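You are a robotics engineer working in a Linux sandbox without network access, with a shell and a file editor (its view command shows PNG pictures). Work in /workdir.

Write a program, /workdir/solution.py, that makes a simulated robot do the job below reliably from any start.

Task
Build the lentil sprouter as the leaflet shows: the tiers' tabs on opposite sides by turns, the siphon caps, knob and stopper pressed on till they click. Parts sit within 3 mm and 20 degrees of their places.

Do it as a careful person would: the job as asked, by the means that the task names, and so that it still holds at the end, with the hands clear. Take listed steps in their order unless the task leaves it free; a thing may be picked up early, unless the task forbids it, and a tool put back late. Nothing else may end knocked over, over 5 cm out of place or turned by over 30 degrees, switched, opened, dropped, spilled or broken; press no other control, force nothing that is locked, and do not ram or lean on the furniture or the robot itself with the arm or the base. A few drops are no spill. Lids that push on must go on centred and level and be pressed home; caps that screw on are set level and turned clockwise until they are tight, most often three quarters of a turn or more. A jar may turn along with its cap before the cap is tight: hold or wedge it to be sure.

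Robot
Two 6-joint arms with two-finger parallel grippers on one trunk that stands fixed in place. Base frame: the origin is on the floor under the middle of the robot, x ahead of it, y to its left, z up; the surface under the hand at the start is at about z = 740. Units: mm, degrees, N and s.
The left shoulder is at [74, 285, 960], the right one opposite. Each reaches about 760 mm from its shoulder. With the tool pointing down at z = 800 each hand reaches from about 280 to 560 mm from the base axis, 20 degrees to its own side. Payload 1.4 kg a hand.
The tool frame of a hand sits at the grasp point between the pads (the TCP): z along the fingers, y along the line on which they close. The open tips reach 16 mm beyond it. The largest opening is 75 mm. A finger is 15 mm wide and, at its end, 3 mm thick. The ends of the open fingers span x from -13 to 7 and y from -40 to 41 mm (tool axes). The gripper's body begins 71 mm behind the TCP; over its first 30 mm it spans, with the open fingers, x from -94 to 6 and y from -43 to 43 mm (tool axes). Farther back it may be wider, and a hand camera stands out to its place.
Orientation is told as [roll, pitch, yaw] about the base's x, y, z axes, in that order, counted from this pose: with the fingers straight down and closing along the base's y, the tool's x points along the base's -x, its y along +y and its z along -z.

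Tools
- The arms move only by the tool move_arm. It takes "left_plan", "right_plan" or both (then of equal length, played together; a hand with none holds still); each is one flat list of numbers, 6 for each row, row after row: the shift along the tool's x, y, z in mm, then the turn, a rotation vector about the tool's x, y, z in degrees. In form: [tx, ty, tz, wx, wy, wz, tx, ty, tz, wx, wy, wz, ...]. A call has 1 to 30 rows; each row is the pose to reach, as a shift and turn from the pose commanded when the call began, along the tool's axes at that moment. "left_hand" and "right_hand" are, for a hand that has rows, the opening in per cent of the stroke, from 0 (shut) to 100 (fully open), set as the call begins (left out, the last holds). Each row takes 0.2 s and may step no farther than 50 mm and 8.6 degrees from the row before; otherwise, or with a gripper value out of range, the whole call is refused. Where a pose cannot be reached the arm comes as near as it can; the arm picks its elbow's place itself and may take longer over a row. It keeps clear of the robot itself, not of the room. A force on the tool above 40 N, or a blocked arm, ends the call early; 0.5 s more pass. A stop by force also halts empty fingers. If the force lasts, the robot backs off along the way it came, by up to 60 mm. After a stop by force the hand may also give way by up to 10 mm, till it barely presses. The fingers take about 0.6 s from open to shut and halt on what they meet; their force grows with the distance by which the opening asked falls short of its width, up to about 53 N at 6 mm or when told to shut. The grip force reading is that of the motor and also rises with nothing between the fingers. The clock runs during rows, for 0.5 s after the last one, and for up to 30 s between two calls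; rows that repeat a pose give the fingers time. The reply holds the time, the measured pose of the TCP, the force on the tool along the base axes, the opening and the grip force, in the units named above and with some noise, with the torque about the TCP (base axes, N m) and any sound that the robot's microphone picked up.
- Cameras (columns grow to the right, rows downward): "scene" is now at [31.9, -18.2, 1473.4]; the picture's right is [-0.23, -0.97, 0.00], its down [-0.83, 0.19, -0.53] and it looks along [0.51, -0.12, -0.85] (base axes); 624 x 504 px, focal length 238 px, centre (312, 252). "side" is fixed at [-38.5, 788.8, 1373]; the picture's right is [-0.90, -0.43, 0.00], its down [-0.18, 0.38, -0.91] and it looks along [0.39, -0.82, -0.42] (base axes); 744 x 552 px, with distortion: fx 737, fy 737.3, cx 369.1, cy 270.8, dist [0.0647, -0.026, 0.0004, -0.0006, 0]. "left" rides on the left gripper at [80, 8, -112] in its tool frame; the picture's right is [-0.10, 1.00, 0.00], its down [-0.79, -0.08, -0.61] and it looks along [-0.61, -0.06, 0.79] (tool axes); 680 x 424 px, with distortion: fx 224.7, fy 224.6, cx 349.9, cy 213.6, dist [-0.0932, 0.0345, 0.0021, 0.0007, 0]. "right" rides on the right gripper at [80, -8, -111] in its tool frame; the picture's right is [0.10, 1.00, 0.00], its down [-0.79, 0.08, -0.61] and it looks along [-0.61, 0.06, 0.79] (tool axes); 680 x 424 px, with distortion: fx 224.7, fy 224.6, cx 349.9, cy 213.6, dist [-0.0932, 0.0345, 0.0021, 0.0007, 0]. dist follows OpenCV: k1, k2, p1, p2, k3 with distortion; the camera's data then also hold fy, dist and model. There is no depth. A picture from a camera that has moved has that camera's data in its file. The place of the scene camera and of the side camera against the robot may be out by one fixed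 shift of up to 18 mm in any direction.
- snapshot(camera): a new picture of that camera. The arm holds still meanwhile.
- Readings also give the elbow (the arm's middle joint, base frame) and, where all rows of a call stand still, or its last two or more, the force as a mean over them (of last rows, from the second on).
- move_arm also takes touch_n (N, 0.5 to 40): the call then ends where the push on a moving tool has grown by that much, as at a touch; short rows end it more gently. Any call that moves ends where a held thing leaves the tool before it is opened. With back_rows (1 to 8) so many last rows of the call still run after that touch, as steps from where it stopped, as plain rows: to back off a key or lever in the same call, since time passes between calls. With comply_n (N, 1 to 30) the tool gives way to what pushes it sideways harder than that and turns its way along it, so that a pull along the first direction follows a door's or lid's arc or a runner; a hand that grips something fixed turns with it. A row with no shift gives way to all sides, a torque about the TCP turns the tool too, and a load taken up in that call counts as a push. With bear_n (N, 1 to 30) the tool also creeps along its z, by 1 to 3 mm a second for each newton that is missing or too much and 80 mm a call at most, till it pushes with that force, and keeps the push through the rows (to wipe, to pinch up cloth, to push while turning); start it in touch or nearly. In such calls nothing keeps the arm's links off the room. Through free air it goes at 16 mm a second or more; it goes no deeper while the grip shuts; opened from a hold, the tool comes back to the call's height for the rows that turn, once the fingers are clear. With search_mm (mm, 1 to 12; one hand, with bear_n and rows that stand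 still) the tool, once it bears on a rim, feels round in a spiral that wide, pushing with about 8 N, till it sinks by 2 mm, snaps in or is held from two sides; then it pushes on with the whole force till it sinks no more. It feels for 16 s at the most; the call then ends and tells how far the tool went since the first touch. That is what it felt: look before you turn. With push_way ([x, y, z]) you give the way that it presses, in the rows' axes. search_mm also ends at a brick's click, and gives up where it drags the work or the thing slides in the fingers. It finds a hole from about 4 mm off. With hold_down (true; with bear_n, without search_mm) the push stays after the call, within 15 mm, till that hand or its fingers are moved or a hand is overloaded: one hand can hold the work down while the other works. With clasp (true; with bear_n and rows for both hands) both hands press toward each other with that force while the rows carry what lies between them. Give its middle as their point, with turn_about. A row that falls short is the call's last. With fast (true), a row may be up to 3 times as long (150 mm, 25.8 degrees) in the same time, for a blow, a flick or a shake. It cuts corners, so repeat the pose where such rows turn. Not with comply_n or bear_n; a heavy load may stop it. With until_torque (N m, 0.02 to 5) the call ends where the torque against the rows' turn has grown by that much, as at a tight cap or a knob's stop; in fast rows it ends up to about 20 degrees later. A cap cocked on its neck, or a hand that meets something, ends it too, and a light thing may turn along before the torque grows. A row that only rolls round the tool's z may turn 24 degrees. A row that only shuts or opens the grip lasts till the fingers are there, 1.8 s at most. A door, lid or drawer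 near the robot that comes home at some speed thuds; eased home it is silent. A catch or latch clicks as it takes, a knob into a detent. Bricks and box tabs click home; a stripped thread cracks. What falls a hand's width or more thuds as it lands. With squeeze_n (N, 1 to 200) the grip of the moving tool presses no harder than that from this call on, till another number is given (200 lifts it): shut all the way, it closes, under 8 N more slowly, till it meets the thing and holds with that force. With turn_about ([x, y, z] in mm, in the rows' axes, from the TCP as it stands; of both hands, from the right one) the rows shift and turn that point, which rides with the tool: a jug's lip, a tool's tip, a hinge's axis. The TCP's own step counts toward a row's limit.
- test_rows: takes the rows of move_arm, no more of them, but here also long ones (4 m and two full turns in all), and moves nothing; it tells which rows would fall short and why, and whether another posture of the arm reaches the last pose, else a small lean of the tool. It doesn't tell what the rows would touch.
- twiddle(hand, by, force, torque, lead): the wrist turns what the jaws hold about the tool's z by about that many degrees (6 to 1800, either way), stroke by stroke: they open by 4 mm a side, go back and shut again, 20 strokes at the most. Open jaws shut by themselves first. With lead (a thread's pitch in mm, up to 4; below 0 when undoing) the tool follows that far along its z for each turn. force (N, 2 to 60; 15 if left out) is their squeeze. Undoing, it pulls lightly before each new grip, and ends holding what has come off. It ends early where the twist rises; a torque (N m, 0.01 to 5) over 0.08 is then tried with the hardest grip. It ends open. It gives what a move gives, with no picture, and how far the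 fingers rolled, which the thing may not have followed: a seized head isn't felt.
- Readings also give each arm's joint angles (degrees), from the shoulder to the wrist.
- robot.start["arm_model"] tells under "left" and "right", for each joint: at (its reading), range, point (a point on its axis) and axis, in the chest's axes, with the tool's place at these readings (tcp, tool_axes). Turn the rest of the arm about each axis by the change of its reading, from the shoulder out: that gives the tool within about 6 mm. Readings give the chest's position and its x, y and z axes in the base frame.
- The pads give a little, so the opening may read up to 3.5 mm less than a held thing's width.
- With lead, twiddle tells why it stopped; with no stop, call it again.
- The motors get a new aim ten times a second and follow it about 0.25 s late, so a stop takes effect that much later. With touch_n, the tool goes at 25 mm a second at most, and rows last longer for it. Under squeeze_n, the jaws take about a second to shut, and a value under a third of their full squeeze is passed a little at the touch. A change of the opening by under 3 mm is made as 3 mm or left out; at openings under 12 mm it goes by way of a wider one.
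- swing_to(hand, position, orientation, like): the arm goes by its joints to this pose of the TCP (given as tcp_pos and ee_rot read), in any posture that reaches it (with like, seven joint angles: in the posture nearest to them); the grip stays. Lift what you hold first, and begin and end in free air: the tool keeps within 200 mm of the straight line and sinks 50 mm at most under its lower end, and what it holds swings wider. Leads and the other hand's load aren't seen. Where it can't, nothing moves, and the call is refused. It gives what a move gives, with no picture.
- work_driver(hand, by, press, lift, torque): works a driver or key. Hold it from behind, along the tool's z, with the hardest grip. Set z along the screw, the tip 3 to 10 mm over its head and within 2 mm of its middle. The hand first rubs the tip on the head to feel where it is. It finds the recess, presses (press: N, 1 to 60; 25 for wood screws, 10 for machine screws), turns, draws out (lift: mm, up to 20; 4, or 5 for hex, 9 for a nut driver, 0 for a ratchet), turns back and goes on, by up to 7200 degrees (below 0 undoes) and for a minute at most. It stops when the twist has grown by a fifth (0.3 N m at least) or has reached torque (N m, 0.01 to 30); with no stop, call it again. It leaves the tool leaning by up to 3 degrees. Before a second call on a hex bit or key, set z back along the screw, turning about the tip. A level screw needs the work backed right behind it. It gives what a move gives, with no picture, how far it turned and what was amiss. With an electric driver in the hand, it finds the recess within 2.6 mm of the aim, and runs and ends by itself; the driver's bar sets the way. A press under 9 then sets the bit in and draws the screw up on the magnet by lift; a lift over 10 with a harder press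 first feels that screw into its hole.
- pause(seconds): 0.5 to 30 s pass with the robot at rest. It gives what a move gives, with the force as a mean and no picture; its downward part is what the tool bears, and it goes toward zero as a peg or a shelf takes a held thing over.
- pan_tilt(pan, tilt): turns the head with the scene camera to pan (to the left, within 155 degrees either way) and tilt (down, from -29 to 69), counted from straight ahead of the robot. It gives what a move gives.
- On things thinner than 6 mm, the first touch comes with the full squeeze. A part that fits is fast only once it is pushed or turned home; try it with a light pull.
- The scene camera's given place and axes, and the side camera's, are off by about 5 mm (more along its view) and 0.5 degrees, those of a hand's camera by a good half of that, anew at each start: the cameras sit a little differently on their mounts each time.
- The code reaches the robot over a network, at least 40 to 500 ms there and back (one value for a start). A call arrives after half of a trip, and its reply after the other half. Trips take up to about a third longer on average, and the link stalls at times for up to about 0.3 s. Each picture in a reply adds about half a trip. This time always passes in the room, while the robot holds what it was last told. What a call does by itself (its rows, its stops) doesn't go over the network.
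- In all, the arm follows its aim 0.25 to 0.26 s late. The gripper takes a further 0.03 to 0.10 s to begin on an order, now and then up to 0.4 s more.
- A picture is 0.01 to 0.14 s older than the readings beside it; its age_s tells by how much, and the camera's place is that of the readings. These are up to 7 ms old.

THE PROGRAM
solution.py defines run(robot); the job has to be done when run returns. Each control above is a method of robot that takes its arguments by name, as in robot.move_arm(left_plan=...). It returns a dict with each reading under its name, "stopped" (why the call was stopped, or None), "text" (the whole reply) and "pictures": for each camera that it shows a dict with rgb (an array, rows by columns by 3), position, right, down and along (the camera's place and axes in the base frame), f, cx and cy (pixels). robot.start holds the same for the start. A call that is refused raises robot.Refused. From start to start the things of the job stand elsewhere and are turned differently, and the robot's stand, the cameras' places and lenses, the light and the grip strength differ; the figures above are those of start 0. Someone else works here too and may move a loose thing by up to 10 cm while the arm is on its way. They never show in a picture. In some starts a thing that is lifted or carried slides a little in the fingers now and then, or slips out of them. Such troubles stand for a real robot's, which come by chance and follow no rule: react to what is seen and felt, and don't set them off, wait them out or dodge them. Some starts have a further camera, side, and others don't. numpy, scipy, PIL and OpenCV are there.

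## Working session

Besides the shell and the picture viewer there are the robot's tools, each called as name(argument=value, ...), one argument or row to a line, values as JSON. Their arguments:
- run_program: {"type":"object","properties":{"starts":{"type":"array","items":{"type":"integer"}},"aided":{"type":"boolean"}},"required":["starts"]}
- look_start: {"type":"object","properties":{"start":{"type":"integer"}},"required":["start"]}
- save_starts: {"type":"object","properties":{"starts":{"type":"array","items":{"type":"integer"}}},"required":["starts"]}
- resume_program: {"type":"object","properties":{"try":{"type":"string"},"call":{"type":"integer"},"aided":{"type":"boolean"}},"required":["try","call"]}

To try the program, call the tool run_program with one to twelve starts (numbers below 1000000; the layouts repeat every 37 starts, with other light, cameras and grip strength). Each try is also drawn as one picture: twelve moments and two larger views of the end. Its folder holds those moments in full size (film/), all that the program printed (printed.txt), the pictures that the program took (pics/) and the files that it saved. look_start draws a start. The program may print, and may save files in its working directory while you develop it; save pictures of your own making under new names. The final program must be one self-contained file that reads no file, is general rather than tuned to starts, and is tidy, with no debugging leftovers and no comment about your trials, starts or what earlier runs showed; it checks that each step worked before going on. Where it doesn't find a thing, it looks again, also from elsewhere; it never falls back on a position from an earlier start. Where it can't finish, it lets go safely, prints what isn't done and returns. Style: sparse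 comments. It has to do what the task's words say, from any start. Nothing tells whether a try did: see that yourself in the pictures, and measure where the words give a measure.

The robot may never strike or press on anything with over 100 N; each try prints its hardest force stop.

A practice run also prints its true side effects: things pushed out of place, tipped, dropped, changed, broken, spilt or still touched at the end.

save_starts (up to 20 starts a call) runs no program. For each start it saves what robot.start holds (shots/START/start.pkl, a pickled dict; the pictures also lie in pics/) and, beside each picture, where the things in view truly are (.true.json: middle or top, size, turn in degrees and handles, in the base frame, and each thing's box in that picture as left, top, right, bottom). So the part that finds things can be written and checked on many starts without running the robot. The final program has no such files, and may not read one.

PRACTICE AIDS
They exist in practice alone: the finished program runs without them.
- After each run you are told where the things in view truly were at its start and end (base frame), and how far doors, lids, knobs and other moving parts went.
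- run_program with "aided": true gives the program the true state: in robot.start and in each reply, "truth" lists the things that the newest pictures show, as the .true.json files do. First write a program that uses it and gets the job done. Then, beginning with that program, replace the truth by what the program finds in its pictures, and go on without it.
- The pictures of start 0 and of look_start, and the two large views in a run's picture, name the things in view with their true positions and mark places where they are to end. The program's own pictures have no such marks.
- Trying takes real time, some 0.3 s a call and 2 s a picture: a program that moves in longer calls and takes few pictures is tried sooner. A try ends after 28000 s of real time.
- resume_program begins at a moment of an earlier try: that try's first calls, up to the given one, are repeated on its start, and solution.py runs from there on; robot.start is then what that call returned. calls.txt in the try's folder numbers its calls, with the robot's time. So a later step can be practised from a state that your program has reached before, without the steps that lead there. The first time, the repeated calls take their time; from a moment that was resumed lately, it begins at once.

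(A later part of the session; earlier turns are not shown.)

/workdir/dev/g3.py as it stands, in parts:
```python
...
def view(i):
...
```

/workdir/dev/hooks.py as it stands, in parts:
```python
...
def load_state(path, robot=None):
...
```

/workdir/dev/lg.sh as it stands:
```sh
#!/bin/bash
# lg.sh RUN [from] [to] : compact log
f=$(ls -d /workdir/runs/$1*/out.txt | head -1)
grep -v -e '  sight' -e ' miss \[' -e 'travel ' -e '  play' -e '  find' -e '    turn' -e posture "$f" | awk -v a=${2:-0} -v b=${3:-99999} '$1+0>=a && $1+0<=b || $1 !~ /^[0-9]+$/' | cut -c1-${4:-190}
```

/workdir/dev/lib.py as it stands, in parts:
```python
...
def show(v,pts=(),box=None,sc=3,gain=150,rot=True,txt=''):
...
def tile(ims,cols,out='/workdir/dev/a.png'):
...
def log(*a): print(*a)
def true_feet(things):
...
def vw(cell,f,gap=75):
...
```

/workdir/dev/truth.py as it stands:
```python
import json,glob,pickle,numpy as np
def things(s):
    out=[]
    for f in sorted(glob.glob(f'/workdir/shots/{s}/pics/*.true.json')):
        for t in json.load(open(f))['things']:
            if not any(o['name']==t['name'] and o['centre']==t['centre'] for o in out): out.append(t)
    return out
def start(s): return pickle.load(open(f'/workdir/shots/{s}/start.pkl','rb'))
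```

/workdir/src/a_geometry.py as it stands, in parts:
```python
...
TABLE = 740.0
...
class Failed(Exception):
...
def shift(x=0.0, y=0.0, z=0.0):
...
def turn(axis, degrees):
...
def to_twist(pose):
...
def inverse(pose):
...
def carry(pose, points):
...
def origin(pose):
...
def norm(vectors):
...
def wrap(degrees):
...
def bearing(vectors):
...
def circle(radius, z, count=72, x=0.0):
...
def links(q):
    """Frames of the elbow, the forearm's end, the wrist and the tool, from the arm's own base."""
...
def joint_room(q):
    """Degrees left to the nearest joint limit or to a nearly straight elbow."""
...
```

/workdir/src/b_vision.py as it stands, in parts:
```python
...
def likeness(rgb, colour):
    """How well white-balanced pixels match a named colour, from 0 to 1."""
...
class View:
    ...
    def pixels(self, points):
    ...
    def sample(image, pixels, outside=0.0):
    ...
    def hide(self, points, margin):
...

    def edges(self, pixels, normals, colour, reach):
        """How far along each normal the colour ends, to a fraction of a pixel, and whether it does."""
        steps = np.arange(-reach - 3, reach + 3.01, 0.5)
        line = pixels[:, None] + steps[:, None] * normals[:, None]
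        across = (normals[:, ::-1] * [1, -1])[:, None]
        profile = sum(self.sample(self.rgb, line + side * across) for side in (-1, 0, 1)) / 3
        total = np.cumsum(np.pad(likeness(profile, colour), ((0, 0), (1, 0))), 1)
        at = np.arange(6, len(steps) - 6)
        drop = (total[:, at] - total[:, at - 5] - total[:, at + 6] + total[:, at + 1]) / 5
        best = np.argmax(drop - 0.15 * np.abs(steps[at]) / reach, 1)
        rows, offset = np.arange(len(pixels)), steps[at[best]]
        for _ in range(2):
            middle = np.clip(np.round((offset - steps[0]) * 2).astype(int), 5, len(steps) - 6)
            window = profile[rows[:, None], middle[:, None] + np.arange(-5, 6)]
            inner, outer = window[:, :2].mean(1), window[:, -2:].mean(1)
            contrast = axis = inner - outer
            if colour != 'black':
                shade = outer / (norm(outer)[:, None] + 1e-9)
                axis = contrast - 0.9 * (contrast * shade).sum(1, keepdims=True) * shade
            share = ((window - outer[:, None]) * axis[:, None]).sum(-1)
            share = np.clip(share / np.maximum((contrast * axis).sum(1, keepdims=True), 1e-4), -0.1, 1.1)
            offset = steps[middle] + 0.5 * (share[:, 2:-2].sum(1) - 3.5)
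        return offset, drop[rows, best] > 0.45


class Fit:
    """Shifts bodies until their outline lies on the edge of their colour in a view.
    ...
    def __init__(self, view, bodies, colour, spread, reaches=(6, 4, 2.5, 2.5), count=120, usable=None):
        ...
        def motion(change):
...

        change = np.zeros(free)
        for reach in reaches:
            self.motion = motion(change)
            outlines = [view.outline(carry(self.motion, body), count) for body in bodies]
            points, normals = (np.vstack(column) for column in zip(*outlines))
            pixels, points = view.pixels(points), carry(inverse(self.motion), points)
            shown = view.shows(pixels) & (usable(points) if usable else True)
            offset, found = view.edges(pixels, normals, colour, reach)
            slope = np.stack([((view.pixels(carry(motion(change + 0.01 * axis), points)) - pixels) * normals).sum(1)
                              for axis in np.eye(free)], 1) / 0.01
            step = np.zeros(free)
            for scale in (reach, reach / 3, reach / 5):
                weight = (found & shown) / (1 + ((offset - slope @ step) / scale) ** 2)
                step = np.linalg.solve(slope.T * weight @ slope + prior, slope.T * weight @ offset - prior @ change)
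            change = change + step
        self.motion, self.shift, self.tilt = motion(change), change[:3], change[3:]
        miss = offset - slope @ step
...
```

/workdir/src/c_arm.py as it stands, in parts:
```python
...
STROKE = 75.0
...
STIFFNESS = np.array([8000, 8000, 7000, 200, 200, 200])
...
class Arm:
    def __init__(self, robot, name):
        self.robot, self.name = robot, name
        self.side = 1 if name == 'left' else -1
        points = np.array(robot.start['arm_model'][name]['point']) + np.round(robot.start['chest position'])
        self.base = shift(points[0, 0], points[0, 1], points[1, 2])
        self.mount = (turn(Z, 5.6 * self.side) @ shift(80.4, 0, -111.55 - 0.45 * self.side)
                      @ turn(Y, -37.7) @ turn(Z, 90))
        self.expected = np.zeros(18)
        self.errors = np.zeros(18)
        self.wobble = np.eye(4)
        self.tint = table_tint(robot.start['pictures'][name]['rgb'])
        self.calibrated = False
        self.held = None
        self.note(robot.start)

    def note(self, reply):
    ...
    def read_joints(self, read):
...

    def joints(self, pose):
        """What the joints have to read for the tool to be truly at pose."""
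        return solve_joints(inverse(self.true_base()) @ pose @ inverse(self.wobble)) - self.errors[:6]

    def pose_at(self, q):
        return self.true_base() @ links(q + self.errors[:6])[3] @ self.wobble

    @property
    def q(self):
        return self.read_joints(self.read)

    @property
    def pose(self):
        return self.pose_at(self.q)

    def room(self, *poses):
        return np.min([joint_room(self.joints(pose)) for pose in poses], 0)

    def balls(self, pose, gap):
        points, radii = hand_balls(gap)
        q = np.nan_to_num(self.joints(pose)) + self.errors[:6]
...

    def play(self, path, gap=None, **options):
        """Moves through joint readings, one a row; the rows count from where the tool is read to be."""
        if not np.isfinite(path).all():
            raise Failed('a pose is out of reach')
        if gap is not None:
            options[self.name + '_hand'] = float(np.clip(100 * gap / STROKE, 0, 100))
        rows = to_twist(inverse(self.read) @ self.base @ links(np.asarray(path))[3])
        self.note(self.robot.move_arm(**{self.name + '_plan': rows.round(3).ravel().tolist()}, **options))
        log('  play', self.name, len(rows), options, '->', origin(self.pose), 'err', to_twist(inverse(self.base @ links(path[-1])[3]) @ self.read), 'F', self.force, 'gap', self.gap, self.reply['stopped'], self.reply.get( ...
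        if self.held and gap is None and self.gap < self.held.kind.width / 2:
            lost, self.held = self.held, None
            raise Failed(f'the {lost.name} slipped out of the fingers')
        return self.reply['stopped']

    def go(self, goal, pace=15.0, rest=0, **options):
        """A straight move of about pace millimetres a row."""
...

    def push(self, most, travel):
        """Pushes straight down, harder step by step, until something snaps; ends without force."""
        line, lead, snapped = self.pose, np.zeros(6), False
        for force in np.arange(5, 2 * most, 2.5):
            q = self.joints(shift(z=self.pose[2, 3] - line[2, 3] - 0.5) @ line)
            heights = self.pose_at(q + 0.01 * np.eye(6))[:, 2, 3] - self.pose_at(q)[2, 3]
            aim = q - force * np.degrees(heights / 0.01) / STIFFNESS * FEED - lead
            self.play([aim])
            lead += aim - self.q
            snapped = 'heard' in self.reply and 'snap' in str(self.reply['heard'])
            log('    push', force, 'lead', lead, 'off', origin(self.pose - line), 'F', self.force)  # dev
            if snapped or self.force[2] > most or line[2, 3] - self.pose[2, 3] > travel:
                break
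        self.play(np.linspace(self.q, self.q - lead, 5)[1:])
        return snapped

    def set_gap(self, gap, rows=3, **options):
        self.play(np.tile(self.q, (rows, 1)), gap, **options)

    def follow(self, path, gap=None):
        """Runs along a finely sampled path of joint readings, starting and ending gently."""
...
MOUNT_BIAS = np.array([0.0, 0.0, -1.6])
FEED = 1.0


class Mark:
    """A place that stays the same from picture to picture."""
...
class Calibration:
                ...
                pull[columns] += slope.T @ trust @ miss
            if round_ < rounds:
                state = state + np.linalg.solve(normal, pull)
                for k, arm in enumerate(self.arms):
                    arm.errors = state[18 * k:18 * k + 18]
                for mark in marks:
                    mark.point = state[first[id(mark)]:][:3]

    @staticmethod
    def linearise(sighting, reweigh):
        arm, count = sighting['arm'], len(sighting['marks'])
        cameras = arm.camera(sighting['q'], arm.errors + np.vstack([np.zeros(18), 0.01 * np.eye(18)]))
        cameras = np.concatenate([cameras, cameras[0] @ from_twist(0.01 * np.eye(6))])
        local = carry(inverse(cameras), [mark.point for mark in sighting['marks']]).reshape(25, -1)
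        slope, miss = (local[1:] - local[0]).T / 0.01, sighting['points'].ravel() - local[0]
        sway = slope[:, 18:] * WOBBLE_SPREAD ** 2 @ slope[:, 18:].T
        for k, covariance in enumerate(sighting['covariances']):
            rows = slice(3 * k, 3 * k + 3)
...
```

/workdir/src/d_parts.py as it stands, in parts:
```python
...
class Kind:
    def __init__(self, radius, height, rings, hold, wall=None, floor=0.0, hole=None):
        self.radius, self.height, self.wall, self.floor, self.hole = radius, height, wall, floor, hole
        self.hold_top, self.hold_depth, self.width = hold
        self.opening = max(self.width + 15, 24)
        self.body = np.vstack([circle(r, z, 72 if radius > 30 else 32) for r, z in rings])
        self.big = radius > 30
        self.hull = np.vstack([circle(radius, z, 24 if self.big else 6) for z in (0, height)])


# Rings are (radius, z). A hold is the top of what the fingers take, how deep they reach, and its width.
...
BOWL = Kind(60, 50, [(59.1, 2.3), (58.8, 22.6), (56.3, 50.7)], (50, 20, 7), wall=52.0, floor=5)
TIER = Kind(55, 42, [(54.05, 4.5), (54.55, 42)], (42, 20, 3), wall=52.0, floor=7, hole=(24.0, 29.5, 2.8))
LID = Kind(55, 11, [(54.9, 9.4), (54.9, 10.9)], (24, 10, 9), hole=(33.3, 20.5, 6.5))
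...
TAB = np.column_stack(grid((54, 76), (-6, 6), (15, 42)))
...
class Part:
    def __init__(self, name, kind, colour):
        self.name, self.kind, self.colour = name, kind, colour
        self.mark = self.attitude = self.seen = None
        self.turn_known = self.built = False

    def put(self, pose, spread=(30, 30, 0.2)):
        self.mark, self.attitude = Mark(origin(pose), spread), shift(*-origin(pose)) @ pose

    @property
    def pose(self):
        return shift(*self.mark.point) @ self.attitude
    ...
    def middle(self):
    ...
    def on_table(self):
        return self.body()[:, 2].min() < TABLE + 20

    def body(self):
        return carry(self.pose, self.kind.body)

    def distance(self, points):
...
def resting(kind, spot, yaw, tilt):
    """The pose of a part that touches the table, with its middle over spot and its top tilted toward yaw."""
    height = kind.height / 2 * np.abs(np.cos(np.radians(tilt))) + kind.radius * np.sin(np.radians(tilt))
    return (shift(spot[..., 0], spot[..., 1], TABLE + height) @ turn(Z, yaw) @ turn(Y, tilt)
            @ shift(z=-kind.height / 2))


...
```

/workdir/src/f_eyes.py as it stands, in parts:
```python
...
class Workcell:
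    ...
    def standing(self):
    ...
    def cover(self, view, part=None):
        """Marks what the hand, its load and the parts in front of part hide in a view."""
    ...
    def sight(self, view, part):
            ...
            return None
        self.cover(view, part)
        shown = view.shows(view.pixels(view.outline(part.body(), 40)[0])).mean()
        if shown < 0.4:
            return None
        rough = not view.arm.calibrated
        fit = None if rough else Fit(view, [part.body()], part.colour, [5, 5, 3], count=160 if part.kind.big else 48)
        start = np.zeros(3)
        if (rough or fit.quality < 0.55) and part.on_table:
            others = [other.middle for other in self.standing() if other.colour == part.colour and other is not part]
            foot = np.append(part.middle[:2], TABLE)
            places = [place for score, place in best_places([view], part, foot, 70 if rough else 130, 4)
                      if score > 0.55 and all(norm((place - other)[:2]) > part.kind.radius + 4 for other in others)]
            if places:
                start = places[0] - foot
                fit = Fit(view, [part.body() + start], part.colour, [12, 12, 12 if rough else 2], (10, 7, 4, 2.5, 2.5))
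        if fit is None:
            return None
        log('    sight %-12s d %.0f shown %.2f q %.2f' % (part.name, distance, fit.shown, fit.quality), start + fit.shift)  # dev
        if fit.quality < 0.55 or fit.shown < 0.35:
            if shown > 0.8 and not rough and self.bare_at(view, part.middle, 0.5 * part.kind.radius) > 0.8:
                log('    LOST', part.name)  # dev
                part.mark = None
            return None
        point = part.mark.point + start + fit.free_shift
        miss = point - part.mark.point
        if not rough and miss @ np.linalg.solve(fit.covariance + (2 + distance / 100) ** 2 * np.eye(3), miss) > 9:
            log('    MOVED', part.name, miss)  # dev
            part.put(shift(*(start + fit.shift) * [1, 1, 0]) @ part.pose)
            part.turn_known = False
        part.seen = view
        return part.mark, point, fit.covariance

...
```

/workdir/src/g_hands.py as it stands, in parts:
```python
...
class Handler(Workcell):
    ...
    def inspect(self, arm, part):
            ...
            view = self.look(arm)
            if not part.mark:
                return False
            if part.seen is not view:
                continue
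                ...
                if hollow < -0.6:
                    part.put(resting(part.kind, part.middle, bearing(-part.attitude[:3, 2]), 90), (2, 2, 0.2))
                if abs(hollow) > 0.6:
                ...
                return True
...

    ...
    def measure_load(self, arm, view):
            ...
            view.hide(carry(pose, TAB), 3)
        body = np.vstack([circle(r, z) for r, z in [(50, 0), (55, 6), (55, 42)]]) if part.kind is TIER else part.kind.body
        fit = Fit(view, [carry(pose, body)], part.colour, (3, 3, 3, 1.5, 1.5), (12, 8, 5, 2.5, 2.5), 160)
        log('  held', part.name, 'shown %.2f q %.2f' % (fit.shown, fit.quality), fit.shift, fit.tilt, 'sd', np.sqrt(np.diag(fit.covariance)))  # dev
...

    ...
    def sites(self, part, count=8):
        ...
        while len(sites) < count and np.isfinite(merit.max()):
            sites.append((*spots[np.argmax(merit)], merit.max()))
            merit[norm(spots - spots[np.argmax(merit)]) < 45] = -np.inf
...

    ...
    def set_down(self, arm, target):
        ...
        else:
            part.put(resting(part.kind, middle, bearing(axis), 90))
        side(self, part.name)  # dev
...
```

resume_program(
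  try="019_start2",
  call=38,
  aided=true,
)

```text
start 2: the program ran to its end; ended at 168 s after 100 calls; force stops 0; side effects: sprouter green is still touched; picture: runs/021_start2/film.png
truly, at the start (base frame, mm): sprouter catch bowl middle [649.0, -189.0, 765.0], turned -89.0 degrees; green sprouting tier middle [682.0, -360.0, 761.0], turned -9.0 degrees; yellow sprouting tier middle [497.0, 58.0, 761.0], turned 58.0 degrees; orange sprouting tier middle [675.0, -11.0, 761.0], turned 6.0 degrees; sprouter lid middle [507.0, -381.0, 752.0], turned -69.0 degrees; siphon cap middle [463.0, -172.0, 749.0], turned -164.0 degrees; siphon cap middle [582.0, -272.0, 751.0], turned -109.0 degrees; siphon cap middle [453.0, -244.0, 749.0], turned -149.0 degrees; wooden lid knob middle [400.0, -151.0, 754.0], turned -168.0 degrees; filler stopper middle [428.0, -279.0, 752.0], turned 11.0 degrees; vent cap middle [449.0, 188.0, 748.0], turned -89.0 degrees; wing nut middle [452.0, 328.0, 750.0], turned -59.0 degrees; stuffer crosshead middle [543.0, 250.0, 751.0], turned -85.0 degrees
truly, at the end (base frame, mm): sprouter catch bowl middle [490.0, -86.0, 765.0], turned -89.0 degrees; green sprouting tier middle [491.0, -97.0, 840.0], turned -88.0 degrees; yellow sprouting tier middle [497.0, 58.0, 761.0], turned 58.0 degrees; orange sprouting tier middle [675.0, -11.0, 761.0], turned 6.0 degrees; sprouter lid middle [507.0, -381.0, 752.0], turned -69.0 degrees; siphon cap middle [463.0, -172.0, 749.0], turned -164.0 degrees; siphon cap middle [582.0, -272.0, 751.0], turned -109.0 degrees; siphon cap middle [453.0, -244.0, 749.0], turned -149.0 degrees; wooden lid knob middle [400.0, -151.0, 754.0], turned -168.0 degrees; filler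 stopper middle [428.0, -279.0, 752.0], turned 11.0 degrees; vent cap middle [449.0, 188.0, 748.0], turned -89.0 degrees; hand wheel middle [639.0, 186.0, 752.0], turned -89.0 degrees; stuffer crosshead middle [543.0, 250.0, 751.0], turned -85.0 degrees; stuffer piston middle [683.0, 282.0, 822.0], turned -149.0 degrees; wing nut middle [452.0, 328.0, 750.0], turned -59.0 degrees; leaflet middle [898.0, -185.0, 873.0], turned -89.0 degrees
calls 138 time 167.9 cpu 3
```

```bash
cd /workdir; dev/lg.sh 021 | cut -c1-150
```

```text
 42   64.2 choose right green tier 108 merit 248 of 463, cost 0 lean 30 [ -5.74  66.12  49.26  41.07  68.23 -38.  ] [ 33.96  57.93  53.66  56.71 117.7
 44   69.5     MOVED green tier [ 2.83 84.45 -0.63]
 46   72.3 choose right green tier 115 merit 248 of 463, cost 0 lean 30 [  3.62  65.99  50.08  36.99  72.57 -27.65] [ 33.96  57.95  53.75  56.79 117.6
 54   81.5 grip green tier [-0.47 -0.56  2.21 -0.15  0.05 -0.5 ]
 57   87.5   held green tier shown 0.79 q 0.84 [0.14 0.58 1.69] [0.18 0.42] sd [0.16 0.41 0.29 0.35 0.19]
 60   91.0 RES from (0, 0) [-0.63  0.65  9.78]
 61   91.0 TRUTH sprouter catch bowl [490. -86. 765.] yaw -89.0 tilt 0 [740.0, 790.0]
 61   91.0 TRUTH green sprouting tier [489.65 -86.01 817.  ] yaw -88.0 tilt 1 [795.0, 839.0]
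 63   94.6 RES at [ 0.15  0.93 -0.88]
 64   94.6 TRUTH sprouter catch bowl [490. -86. 765.] yaw -89.0 tilt 0 [740.0, 790.0]
 64   94.6 TRUTH green sprouting tier [490.65 -85.01 806.  ] yaw -88.0 tilt 1 [784.0, 828.0]
 66   96.5   held green tier shown 0.79 q 0.83 [0.21 0.13 0.2 ] [0.21 0.13] sd [0.16 0.41 0.28 0.35 0.17]
 69   99.8 RES from (1.5, 0) [ 1.03 -1.03  7.07]
 70   99.8 TRUTH sprouter catch bowl [490. -86. 765.] yaw -89.0 tilt 0 [740.0, 790.0]
 70   99.8 TRUTH green sprouting tier [489.65 -85.01 813.  ] yaw -88.0 tilt 1 [790.0, 835.0]
 72  103.1 RES at [ 0.76  0.97 -0.33]
 73  103.1 TRUTH sprouter catch bowl [490. -86. 765.] yaw -89.0 tilt 0 [740.0, 790.0]
 73  103.1 TRUTH green sprouting tier [490.65 -85.01 806.  ] yaw -88.0 tilt 1 [784.0, 828.0]
 75  105.0   held green tier shown 0.79 q 0.84 [ 0.11  0.05 -0.21] [0.06 0.08] sd [0.16 0.42 0.29 0.36 0.18]
 78  108.5 RES from (-1.5, 0) [ 0.35  0.57 10.82]
 79  108.5 TRUTH sprouter catch bowl [490. -86. 765.] yaw -89.0 tilt 0 [740.0, 790.0]
 79  108.5 TRUTH green sprouting tier [490.65 -85.01 818.  ] yaw -88.0 tilt 1 [796.0, 840.0]
 81  112.4 RES at [-1.35  0.17 -1.1 ]
 82  112.4 TRUTH sprouter catch bowl [490. -86. 765.] yaw -89.0 tilt 0 [740.0, 790.0]
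 82  112.4 TRUTH green sprouting tier [489.65 -86.01 806.  ] yaw -88.0 tilt 1 [784.0, 828.0]
 84  114.3   held green tier shown 0.80 q 0.84 [ 0.13 -0.19  0.07] [-0.18  0.12] sd [0.16 0.41 0.28 0.35 0.18]
 87  117.6 RES from (0, 1.5) [-0.78  0.8   9.19]
 88  117.6 TRUTH sprouter catch bowl [490. -86. 765.] yaw -89.0 tilt 0 [740.0, 790.0]
 88  117.6 TRUTH green sprouting tier [488.65 -85.01 815.  ] yaw -88.0 tilt 1 [793.0, 837.0]
 89  119.9 RES at [-0.28  0.83 -1.09]
 90  119.9 TRUTH sprouter catch bowl [490. -86. 765.] yaw -89.0 tilt 0 [740.0, 790.0]
 90  119.9 TRUTH green sprouting tier [489.65 -84.01 806.  ] yaw -88.0 tilt 1 [784.0, 828.0]
 92  121.7   held green tier shown 0.80 q 0.80 [ 0.15 -0.68 -0.02] [-0.25 -0.2 ] sd [0.17 0.43 0.3  0.37 0.19]
 95  125.2 RES from (0, -1.5) [-0.8  -0.99  9.01]
 96  125.2 TRUTH sprouter catch bowl [490. -86. 765.] yaw -89.0 tilt 0 [740.0, 790.0]
 96  125.2 TRUTH green sprouting tier [489.48 -86.01 816.  ] yaw -87.0 tilt 0 [794.0, 837.0]
 98  129.0 RES at [ 1.42 -1.59 -1.57]
 99  129.0 TRUTH sprouter catch bowl [490. -86. 765.] yaw -89.0 tilt 0 [740.0, 790.0]
 99  129.0 TRUTH green sprouting tier [490.65 -86.01 805.  ] yaw -88.0 tilt 0 [784.0, 827.0]
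101  130.9   held green tier shown 0.80 q 0.85 [-0.34  0.68  0.07] [0.13 0.26] sd [0.16 0.41 0.29 0.35 0.18]
104  134.2 RES from (3, 0) [ 2.39 -0.25  9.78]
105  134.2 TRUTH sprouter catch bowl [490. -86. 765.] yaw -89.0 tilt 0 [740.0, 790.0]
105  134.2 TRUTH green sprouting tier [492.65 -85.01 816.  ] yaw -88.0 tilt 1 [795.0, 838.0]
107  137.8 RES at [ 1.65 -1.11 -0.59]
108  137.8 TRUTH sprouter catch bowl [490. -86. 765.] yaw -89.0 tilt 0 [740.0, 790.0]
108  137.8 TRUTH green sprouting tier [490.65 -86.01 806.  ] yaw -88.0 tilt 1 [784.0, 828.0]
110  139.7   held green tier shown 0.79 q 0.85 [ 0.38 -0.19  0.13] [-0.02 -0.09] sd [0.17 0.41 0.28 0.36 0.18]
113  143.2 RES from (-3, 0) [-2.21  0.39 12.  ]
114  143.2 TRUTH sprouter catch bowl [490. -86. 765.] yaw -89.0 tilt 0 [740.0, 790.0]
114  143.2 TRUTH green sprouting tier [487.48 -84.01 819.  ] yaw -87.0 tilt 0 [797.0, 840.0]
116  147.2 RES at [0.08 0.41 0.11]
117  147.2 TRUTH sprouter catch bowl [490. -86. 765.] yaw -89.0 tilt 0 [740.0, 790.0]
117  147.2 TRUTH green sprouting tier [489.65 -84.01 807.  ] yaw -88.0 tilt 1 [785.0, 829.0]
119  148.9   held green tier shown 0.80 q 0.80 [-0.13  0.04  0.35] [0.25 0.27] sd [0.16 0.41 0.29 0.35 0.18]
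122  152.4 RES from (0, 3) [-1.23  2.09  9.15]
123  152.4 TRUTH sprouter catch bowl [490. -86. 765.] yaw -89.0 tilt 0 [740.0, 790.0]
123  152.4 TRUTH green sprouting tier [488.65 -84.01 814.  ] yaw -88.0 tilt 1 [792.0, 837.0]
126  157.5 RES at [ 0.32  1.64 -0.31]
127  157.5 TRUTH sprouter catch bowl [490. -86. 765.] yaw -89.0 tilt 0 [740.0, 790.0]
127  157.5 TRUTH green sprouting tier [489.65 -84.01 806.  ] yaw -88.0 tilt 1 [784.0, 829.0]
129  159.4   held green tier shown 0.80 q 0.82 [-0.28  0.02 -0.36] [0.16 0.24] sd [0.16 0.41 0.28 0.35 0.18]
132  162.7 RES from (0, -3) [ 0.59 -2.39 10.76]
133  162.7 TRUTH sprouter catch bowl [490. -86. 765.] yaw -89.0 tilt 0 [740.0, 790.0]
133  162.7 TRUTH green sprouting tier [489.65 -87.01 818.  ] yaw -88.0 tilt 1 [796.0, 840.0]
135  166.3 RES at [ 1.46 -1.34  0.8 ]
136  166.3 TRUTH sprouter catch bowl [490. -86. 765.] yaw -89.0 tilt 0 [740.0, 790.0]
136  166.3 TRUTH green sprouting tier [490.65 -86.01 808.  ] yaw -88.0 tilt 1 [785.0, 830.0]
138  167.9   held green tier shown 0.79 q 0.86 [0.1  0.43 0.22] [ 0.06 -0.03] sd [0.16 0.41 0.28 0.34 0.18]
```

```bash
cd /workdir
python - <<'E'
p='src/b_vision.py'; s=open(p).read()
i=s.index("    def edges("); j=s.index("        for _ in range(2):\n            middle")
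s=s[:i]+'''    def edges(self, pixels, normals, colour, reach, fringe):
        """How far along each normal the colour ends, to a fraction of a pixel, and whether it does.

        A glossy wall mirrors the room near its outline, so its colour may fade up to fringe pixels early.
        """
        span = 5 + fringe
        steps = np.arange(-2 * reach - 2 * fringe - span - 1, 2 * reach + span + 1.1) / 2
        line = pixels[:, None] + steps[:, None] * normals[:, None]
        across = (normals[:, ::-1] * [1, -1])[:, None]
        profile = sum(self.sample(self.rgb, line + side * across) for side in (-1, 0, 1)) / 3
        total = np.cumsum(np.pad(likeness(profile, colour), ((0, 0), (1, 0))), 1)
        at = np.arange(span + 1, len(steps) - span - 1)
        drop = (total[:, at] - total[:, at - span] - total[:, at + span + 1] + total[:, at + 1]) / span
        best = np.argmax(drop - 0.15 * np.abs(steps[at]) / (reach + fringe), 1)
        rows, offset = np.arange(len(pixels)), steps[at[best]]
        if fringe:
            beyond = np.minimum(at[best, None] + np.arange(-2, 2 * fringe + 3), len(steps) - 3)
            sharp = norm(profile[rows[:, None], beyond + 2] - profile[rows[:, None], beyond - 2])
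            offset = steps[beyond[rows, np.argmax(np.minimum(sharp, 0.4) - 0.008 * np.arange(sharp.shape[1]), 1)]]
'''+s[j:]
s=s.replace("return offset, drop[rows, best] > 0.45","return offset, drop[rows, best] > (0.3 if fringe else 0.45)")
s=s.replace("            offset, found = view.edges(pixels, normals, colour, reach)\n","""            fringe = 0 if colour == 'black' else int(np.clip(0.06 * np.ptp(pixels, axis=0).max() - 5, 0, 8))
            offset, found = view.edges(pixels, normals, colour, reach, fringe)
""")
open(p,'w').write(s)
E
ls runs/021_start2/pics | grep right.png | tr '\n' ' '
cd dev; cat > a2.py <<'E'
exec(open('lib.py').read())
ims=[]
for st,f in (('016_start2/state_033_over_green.pkl','016_start2/pics/041_right.png'),('021_start2/state_057_over_green.pkl',None)):
    c=load_state('/workdir/runs/'+st); arm=c.arms[0]
    if f is None:
        f=[g for g in sorted(glob.glob('/workdir/runs/021_start2/pics/*right.png')) if np.abs(vw(c,g).q-arm.q).max()<0.1][0]
    else: f='/workdir/runs/'+f
    v=vw(c,f,3.2)
    part=arm.held; c.cover(v,part)
    pose=arm.pose_at(v.q)@arm.grip
    v.hide(carry(pose,TAB),3)
    for k,rings in enumerate(([(50,0),(55,6),(55,42)],[(49,0),(55,6),(55,42)],[(48,0),(55,6),(55,42)],[(54.05,4.5),(54.55,42)],[(55,6),(55,42)],[(49,0),(54.6,6),(54.6,42)])):
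        body=np.vstack([circle(r,z) for r,z in rings])
        fit=Fit(v,[carry(pose,body)],'green',(3,3,3,2,2),(12,8,5,2.5,2.5),160)
        print(rings,'%.2f %.2f'%(fit.quality,fit.misfit),fit.shift,fit.tilt,np.sqrt(np.diag(fit.covariance)),origin(fit.motion@pose)-c.bowl.mark.point)
        if k==1:
            px,n,m,ok=fit.debug
            ims.append(show(v,[px[ok],(px+n*m[:,None]*4)[ok]],sc=4,rot=True,box=((px.min(0)+px.max(0))/2,260,150)))
tile(ims,1)
E
python a2.py
```

```text
050_right.png 052_right.png 055_right.png 058_right.png 060_right.png 063_right.png 065_right.png 068_right.png 074_right.png 083_right.png 093_right.png 102_right.png 110_right.png 119_right.png 128_right.png 137_right.png 147_right.png 156_right.png [(50, 0), (55, 6), (55, 42)] 0.93 0.14 [ 5.53 -0.98 -0.24] [0.7 0.3] [0.27 0.27 0.19 0.17 0.19] [ 4.93 -1.17 72.81]
[(49, 0), (55, 6), (55, 42)] 0.93 0.15 [ 5.54 -0.97 -0.55] [0.32 0.06] [0.27 0.28 0.19 0.19 0.2 ] [ 5.01 -1.26 72.51]
[(48, 0), (55, 6), (55, 42)] 0.84 0.21 [ 5.6  -1.02 -0.91] [ 0.1  -0.33] [0.28 0.28 0.19 0.2  0.21] [ 5.18 -1.37 72.14]
[(54.05, 4.5), (54.55, 42)] 0.73 0.33 [ 4.26 -0.17 -0.63] [ 0.33 -0.32] [0.29 0.29 0.2  0.18 0.21] [ 3.88 -0.41 72.43]
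[(55, 6), (55, 42)] 0.74 0.33 [ 5.74 -1.21 -1.78] [-0.23 -1.39] [0.28 0.28 0.2  0.19 0.21] [ 5.81 -1.69 71.28]
[(49, 0), (54.6, 6), (54.6, 42)] 0.95 0.13 [ 4.69 -0.4  -0.15] [0.53 0.33] [0.27 0.27 0.19 0.18 0.19] [ 4.08 -0.63 72.91]Traceback (most recent call last):
  File "/workdir/dev/a2.py", line 6, in <module>
    f=[g for g in sorted(glob.glob('/workdir/runs/021_start2/pics/*right.png')) if np.abs(vw(c,g).q-arm.q).max()<0.1][0]
      ~~~~~~~~~~~~~~~~~~~~~~~~~~~~~~~~~~~~~~~~~~~~~~~~~~~~~~~~~~~~~~~~~~~~~~~~~~~~~~~~~~~~~~~~~~~~~~~~~~~~~~~~~~~~~~~^^^
IndexError: list index out of range
```

View /workdir/dev/a.png

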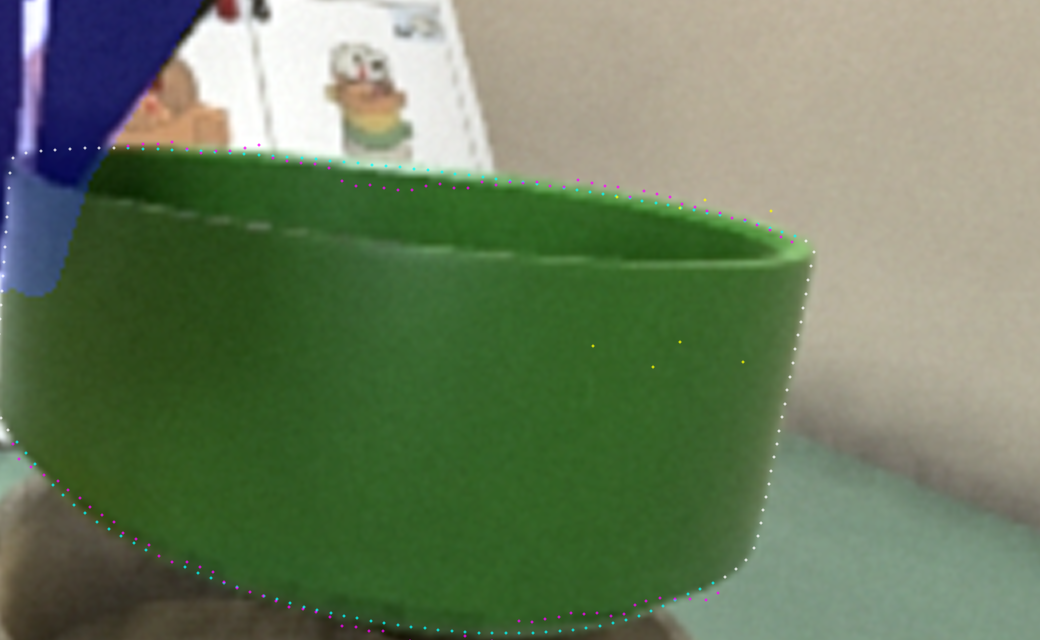

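```bash
cd /workdir; python - <<'E'
def sub(p,a,b,n=1):
    s=open(p).read(); assert s.count(a)>=1,(p,a); open(p,'w').write(s.replace(a,b))
def between(p,a,b,new):
    s=open(p).read(); i=s.index(a); j=s.index(b,i) if b else len(s); open(p,'w').write(s[:i]+new+s[j:])
p='src/c_arm.py'
between(p,"    def play(","    def go(",'''    def play(self, path, gap=None, since=None, **options):
        """Moves through joint readings, one a row, counted from where the tool is read to be, or from since."""
        if not np.isfinite(path).all():
            raise Failed('a pose is out of reach')
        if gap is not None:
            options[self.name + '_hand'] = float(np.clip(100 * gap / STROKE, 0, 100))
        rows = to_twist(inverse(self.read if since is None else since) @ self.base @ links(np.asarray(path))[3])
        try:
            self.note(self.robot.move_arm(**{self.name + '_plan': rows.round(3).ravel().tolist()}, **options))
        except self.robot.Refused as refusal:
            raise Failed(f'a move was refused: {refusal}')
        self.clicked |= any(sound in str(self.reply.get('heard')) for sound in ('snap', 'click'))
        log('  play', self.name, len(rows), options, '->', origin(self.pose), 'err', to_twist(inverse(self.base @ links(path[-1])[3]) @ self.read), 'F', self.force, 'gap', self.gap, self.reply['stopped'], self.reply.get('heard'), [l for l in self.reply['text'].split('\\n') if not l.startswith(('time_s', 'left', 'right', 'chest', 'head', 'truth', 'heard'))])  # dev
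        if self.reply.get('heard'): log('HEARD', self.reply['heard'])  # dev
        if self.held and gap is None and self.gap < self.held.kind.width / 2:
            lost, self.held = self.held, None
            raise Failed(f'the {lost.name} slipped out of the fingers')
        return self.reply['stopped']

''')
between(p,"    def push(","    def set_gap(",'''    def push(self, most, travel):
        """Pushes straight down, harder step by step, until something clicks; ends without force.

        The wrist is far softer than the shoulder, so each joint is led by its own share of the force.
        """
        line, commanded = self.pose, self.read
        for force in np.arange(5, 1.6 * most, 2.5):
            q = self.joints(shift(z=self.pose[2, 3] - line[2, 3] - 0.5) @ line)
            levers = np.degrees((self.pose_at(q + 0.01 * np.eye(6))[:, 2, 3] - self.pose_at(q)[2, 3]) / 0.01)
            aim = q - force * levers / STIFFNESS
            if not joint_room(aim) > -10:
                break
            stopped = self.play([aim], since=commanded)
            commanded = self.read if stopped else self.base @ links(aim)[3]
            log('    push', force, 'lead', aim - self.q, 'off', origin(self.pose - line), 'F', self.force)  # dev
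            if stopped or self.clicked or self.force[2] > most or line[2, 3] - self.pose[2, 3] > travel:
                break
        self.play(np.linspace(self.read_joints(commanded), self.q, 6)[1:], since=commanded)

''')
sub(p,"        self.calibrated = False\n        self.held = None\n","        self.calibrated = self.clicked = False\n        self.held = self.grip = None\n")
sub(p,"FEED = 1.0\n","")

p='src/d_parts.py'
sub(p,"wall=None, floor=0.0, hole=None):","wall=None, floor=0.0, hole=None, spigot=()):")
sub(p,"""        self.body = np.vstack([circle(r, z, 72 if radius > 30 else 32) for r, z in rings])
        self.big = radius > 30
""","""        self.big = radius > 30
        self.body, self.nested_body = (np.vstack([circle(r, z, 72 if self.big else 32) for r, z in shown])
                                       for shown in ([*spigot, *rings], rings))
""")
sub(p,"TIER = Kind(55, 42, [(54.05, 4.5), (54.55, 42)], (42, 20, 3), wall=52.0, floor=7, hole=(24.0, 29.5, 2.8))",
 "TIER = Kind(55, 42, [(54.5, 5.6), (54.6, 42)], (42, 20, 3), wall=52.0, floor=7, hole=(24.0, 29.5, 2.8),\n            spigot=[(49, 0)])")
sub(p,"        self.turn_known = self.built = False\n","        self.turn_known = self.built = False\n        self.ground = TABLE\n")
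between(p,"    def put(","    @property\n    def pose",'''    def put(self, pose, spread=(30, 30, 0.2)):
        self.mark, self.attitude = Mark(origin(pose), spread), shift(*-origin(pose)) @ pose
        self.ground = pose[2, 3] if self.upright else self.middle[2] - self.kind.radius

''')
sub(p,"return self.body()[:, 2].min() < TABLE + 20","return self.ground < TABLE + 20")
sub(p,"        return carry(self.pose, self.kind.body)\n","        return carry(self.pose, self.kind.body if self.on_table else self.kind.nested_body)\n")
sub(p,"    return (shift(spot[..., 0], spot[..., 1], TABLE + height) @ turn(Z, yaw) @ turn(Y, tilt)\n            @ shift(z=-kind.height / 2))",
      "    return shift(spot[..., 0], spot[..., 1], spot[..., 2] + height) @ turn(Z, yaw) @ turn(Y, tilt) @ shift(z=-kind.height / 2)")
sub(p,'"""The pose of a part that touches the table, with its middle over spot and its top tilted toward yaw."""','"""The pose of a part that touches the ground, with its middle over spot and its top tilted toward yaw."""')
sub(p,"""    @property
    def yaw(self):""","""    @property
    def spot(self):
        return np.append(self.middle[:2], self.ground)

    @property
    def yaw(self):""")

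p='src/f_eyes.py'
sub(p,"""        if (rough or fit.quality < 0.55) and part.on_table:
""","""        if (rough or fit.quality < 0.55) and (part.on_table or part.kind.big):
""")
sub(p,"            foot = np.append(part.middle[:2], TABLE)\n","            foot = part.spot\n")
sub(p,"""            part.put(shift(*(start + fit.shift) * [1, 1, 0]) @ part.pose)
            part.turn_known = False
""","""            self.displace(part, start + fit.shift)
""")
sub(p,"""    @staticmethod
    def bare_at(""","""    def displace(self, part, by):
        \"\"\"Notes that a part has been moved, and with it the whole stack if it is on that.\"\"\"
        along = [other for other in self.standing() if other.built] if part.built else [part]
        for other in along:
            other.put(shift(*by[:2]) @ other.pose)
        part.turn_known = part.built and part.turn_known

    @staticmethod
    def bare_at(""")
sub(p,"            if shown > 0.8 and not rough and self.bare_at","            if shown > 0.8 and not rough and not part.built and self.bare_at")

p='src/g_hands.py'
sub(p,"resting(part.kind, part.middle, bearing(-part.attitude[:3, 2]), 90)","resting(part.kind, part.spot, bearing(-part.attitude[:3, 2]), 90)")
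sub(p,"part.put(resting(part.kind, middle, bearing(axis), 90))","part.put(resting(part.kind, np.append(middle[:2], TABLE), bearing(axis), 90))")
sub(p,"sites.append((*spots[np.argmax(merit)], merit.max()))","sites.append((*spots[np.argmax(merit), :2], TABLE, merit.max()))")
sub(p,"""        body = np.vstack([circle(r, z) for r, z in [(50, 0), (55, 6), (55, 42)]]) if part.kind is TIER else part.kind.body
        fit = Fit(view, [carry(pose, body)]""","""        fit = Fit(view, [carry(pose, part.kind.body)]""")
E
cat > dev/p1.py <<'E'
exec(open('lib.py').read())
import truth
for s in range(37):
    T=truth.things(s); f=true_feet(T); b=f['bowl'][0][0]
    base=min(([60,300,0],[60,-300,0]),key=lambda q:norm((b-q)[:2])); base=np.array(base,float)
    R=lambda p:norm((p-base)[:2]); A=lambda p:wrap(bearing(p-base)-bearing(b-base))
    print(s,'L' if base[1]>0 else 'R','bowl %.0f'%R(b),' '.join('%s %.0f/%+.0f/%.0f%s'%(k[:2],R(p),A(p),norm((p-b)[:2]),'*'*(t>45)) for k in ('green','yellow','orange','lid','cap','knob','stopper') for p,y,t in f.get(k,[])))
E
cd dev; python p1.py
```

```text
0 R bowl 531 gr 544/-18/171 ye 500/+33/294 or 595/+15/162 li 370/-31/284 ca 443/+14/145* ca 395/+3/137 ca 383/+11/170* kn 368/+25/252 st 367/-6/169
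1 L bowl 499 gr 660/-6/172 ye 211/+3/288 or 367/+16/178 li 657/-24/284 ca 372/-10/146* ca 568/-13/141 ca 424/-17/152* kn 501/-27/232 st 406/-24/211
2 R bowl 599 gr 615/-16/171 ye 555/+28/286 or 670/+15/178 li 454/-21/239 ca 423/+7/187* ca 523/-8/107 ca 397/-3/204* kn 371/+13/252 st 369/-7/239
3 R bowl 462 gr 474/-21/171 ye 447/+34/265 or 543/+17/172 li 317/-29/239 ca 351/+15/151* ca 291/+1/170* ca 376/-13/125 kn 317/+30/247 st 261/+16/224
4 R bowl 559 gr 584/-17/172 ye 507/+30/283 or 629/+16/175 li 423/-22/232 ca 484/+10/116 ca 392/-4/171 ca 485/-10/117* kn 336/-16/253 st 367/+2/193
5 R bowl 462 gr 474/-21/171 ye 426/+39/297 or 544/+17/171 li 317/-29/239 ca 391/+19/159* ca 279/+6/187* ca 339/+13/153 kn 244/-0/218 st 278/+23/233
6 R bowl 531 gr 544/-18/171 ye 469/+27/240 or 605/+16/171 li 377/-27/257 ca 393/-6/146* ca 478/+11/110 ca 450/-12/133* kn 299/-1/232 st 362/+17/211
7 L bowl 499 gr 662/-7/177 ye 246/-2/253 or 375/+16/171 li 678/-24/300 ca 380/-14/160* ca 446/-16/139 ca 558/-11/116* kn 383/-23/211 st 507/-18/157
8 R bowl 518 gr 487/-22/192 ye 418/+30/259 or 599/+18/196 li 323/-38/330 ca 378/+14/178* ca 301/+5/220* ca 399/+6/129* kn 316/+21/248 st 281/-7/242
9 R bowl 521 gr 556/-18/171 ye 471/+31/267 or 581/+18/181 li 344/-23/242 ca 411/+10/138* ca 362/-3/161 ca 436/-14/145* kn 342/+9/190 st 346/+19/223
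10 R bowl 462 gr 474/-21/171 ye 449/+33/261 or 544/+17/171 li 284/-33/272 ca 342/+19/176* ca 318/+6/148 ca 370/-11/119* kn 290/+23/225 st 237/+7/228
11 R bowl 484 gr 470/-21/172 ye 502/+30/259 or 583/+15/171 li 263/-34/304 ca 333/+3/151 ca 391/-2/93 ca 231/-7/255* kn 378/+24/206 st 294/-9/198
12 R bowl 505 gr 524/-24/213 ye 503/+30/257 or 593/+16/172 li 322/-24/249 ca 368/+14/172* ca 420/+14/138* ca 344/-2/161 kn 315/+4/192 st 411/-8/115
13 L bowl 499 gr 660/-6/172 ye 231/-1/268 or 379/+13/155 li 631/-20/240 ca 370/-11/152* ca 483/-13/116 ca 566/-12/130* kn 437/-27/228 st 347/-21/217
14 R bowl 450 gr 492/-21/180 ye 393/+35/259 or 511/+19/171 li 313/-40/289 ca 388/+19/151* ca 308/-12/162 ca 235/-7/218* kn 305/+17/182 st 267/+4/185
15 R bowl 521 gr 556/-18/172 ye 504/+29/256 or 576/+17/171 li 406/-26/240 ca 401/+14/164* ca 475/+10/102 ca 370/-2/151* kn 308/-0/213 st 358/+6/169
16 R bowl 489 gr 544/-27/249 ye 449/+31/251 or 558/+17/171 li 360/-28/239 ca 422/+12/119 ca 347/+4/144 ca 412/-14/135* kn 273/+4/217 st 293/-11/209
17 R bowl 554 gr 605/-21/213 ye 542/+32/298 or 641/+19/215 li 356/-17/237 ca 448/+18/189* ca 411/+13/179 ca 464/-11/134* kn 352/+14/230 st 300/+3/255
18 R bowl 477 gr 515/-25/219 ye 451/+37/296 or 544/+20/192 li 295/-26/249 ca 315/-3/163* ca 361/+10/136 ca 409/+11/108* kn 247/+10/239 st 291/+29/262
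19 R bowl 489 gr 515/-20/172 ye 453/+33/272 or 558/+17/171 li 332/-32/273 ca 394/+14/145* ca 368/+7/131 ca 395/-10/120* kn 314/+27/253 st 325/-4/166
20 R bowl 450 gr 488/-20/171 ye 398/+34/250 or 510/+19/171 li 352/-37/270 ca 393/+14/116* ca 354/+8/110 ca 309/-8/149* kn 282/+14/190 st 262/+3/189
21 R bowl 517 gr 556/-18/170 ye 433/+28/242 or 678/+22/276 li 355/-21/226 ca 490/+16/147* ca 414/+5/112 ca 391/-6/134* kn 330/+17/224 st 304/+9/222
22 R bowl 561 gr 587/-22/219 ye 538/+31/295 or 641/+17/199 li 378/-16/223 ca 430/+2/132* ca 435/+12/164 ca 497/-14/141* kn 421/+24/248 st 381/+2/181
23 R bowl 568 gr 577/-17/174 ye 559/+29/279 or 668/+15/192 li 416/-27/272 ca 435/-8/148* ca 443/+1/125 ca 357/-10/225* kn 386/+1/181 st 441/+9/148
24 R bowl 462 gr 474/-21/171 ye 476/+37/298 or 542/+19/183 li 292/-30/256 ca 428/+18/142* ca 342/+11/142 ca 367/-12/129* kn 284/+5/181 st 214/-19/269
25 R bowl 445 gr 435/-26/202 ye 416/+43/315 or 481/+25/200 li 251/-30/260 ca 341/+16/151* ca 291/+7/159 ca 333/-6/119* kn 211/+8/238 st 273/+15/195
26 L bowl 499 gr 660/-6/172 ye 213/-3/286 or 393/+15/157 li 631/-20/240 ca 360/-9/154* ca 376/+1/122* ca 532/-13/119* kn 446/-22/191 st 506/-21/184
27 R bowl 521 gr 556/-18/171 ye 474/+29/253 or 617/+19/210 li 408/-31/271 ca 371/+13/178 ca 369/-2/152 ca 425/-17/168* kn 326/+26/267 st 289/-2/232
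28 R bowl 484 gr 470/-21/172 ye 529/+31/278 or 592/+16/184 li 281/-36/304 ca 487/+15/128 ca 349/+1/134 ca 359/-10/144* kn 286/+7/203 st 299/-9/194
29 R bowl 449 gr 488/-20/168 ye 440/+37/283 or 510/+20/174 li 368/-40/290 ca 338/+23/191* ca 311/-5/141* ca 393/-13/110* kn 299/+32/252 st 278/-27/238
30 R bowl 484 gr 470/-21/172 ye 501/+32/274 or 582/+16/178 li 320/-35/288 ca 469/+16/132* ca 359/-8/139 ca 302/-3/183 kn 385/+17/164 st 310/+7/179
31 R bowl 531 gr 544/-18/171 ye 468/+28/252 or 605/+16/171 li 390/-28/262 ca 493/+13/121* ca 393/+7/148 ca 345/+12/206* kn 361/-6/175 st 348/+4/185
32 R bowl 484 gr 512/-29/251 ye 512/+32/278 or 583/+15/171 li 276/-23/255 ca 406/+22/185 ca 357/+15/168* ca 303/+6/186* kn 296/+19/223 st 228/-4/256
33 R bowl 462 gr 477/-21/174 ye 448/+36/283 or 587/+22/231 li 314/-33/264 ca 417/+18/146 ca 334/+7/136 ca 351/-7/121* kn 278/+16/210 st 295/-5/169
34 R bowl 479 gr 470/-22/181 ye 515/+32/275 or 589/+15/175 li 310/-35/286 ca 336/-3/145* ca 443/+18/151* ca 315/+20/213* kn 389/+25/205 st 375/+32/255
35 R bowl 598 gr 615/-16/168 ye 535/+26/264 or 669/+14/174 li 455/-26/272 ca 549/+14/145* ca 475/+12/164 ca 502/+8/121* kn 412/+10/204 st 493/-14/166
36 L bowl 498 gr 660/-4/167 ye 235/-3/263 or 381/+17/172 li 631/-19/225 ca 374/-4/127* ca 441/-18/160* ca 564/-11/125* kn 382/-21/194 st 504/-14/120
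```

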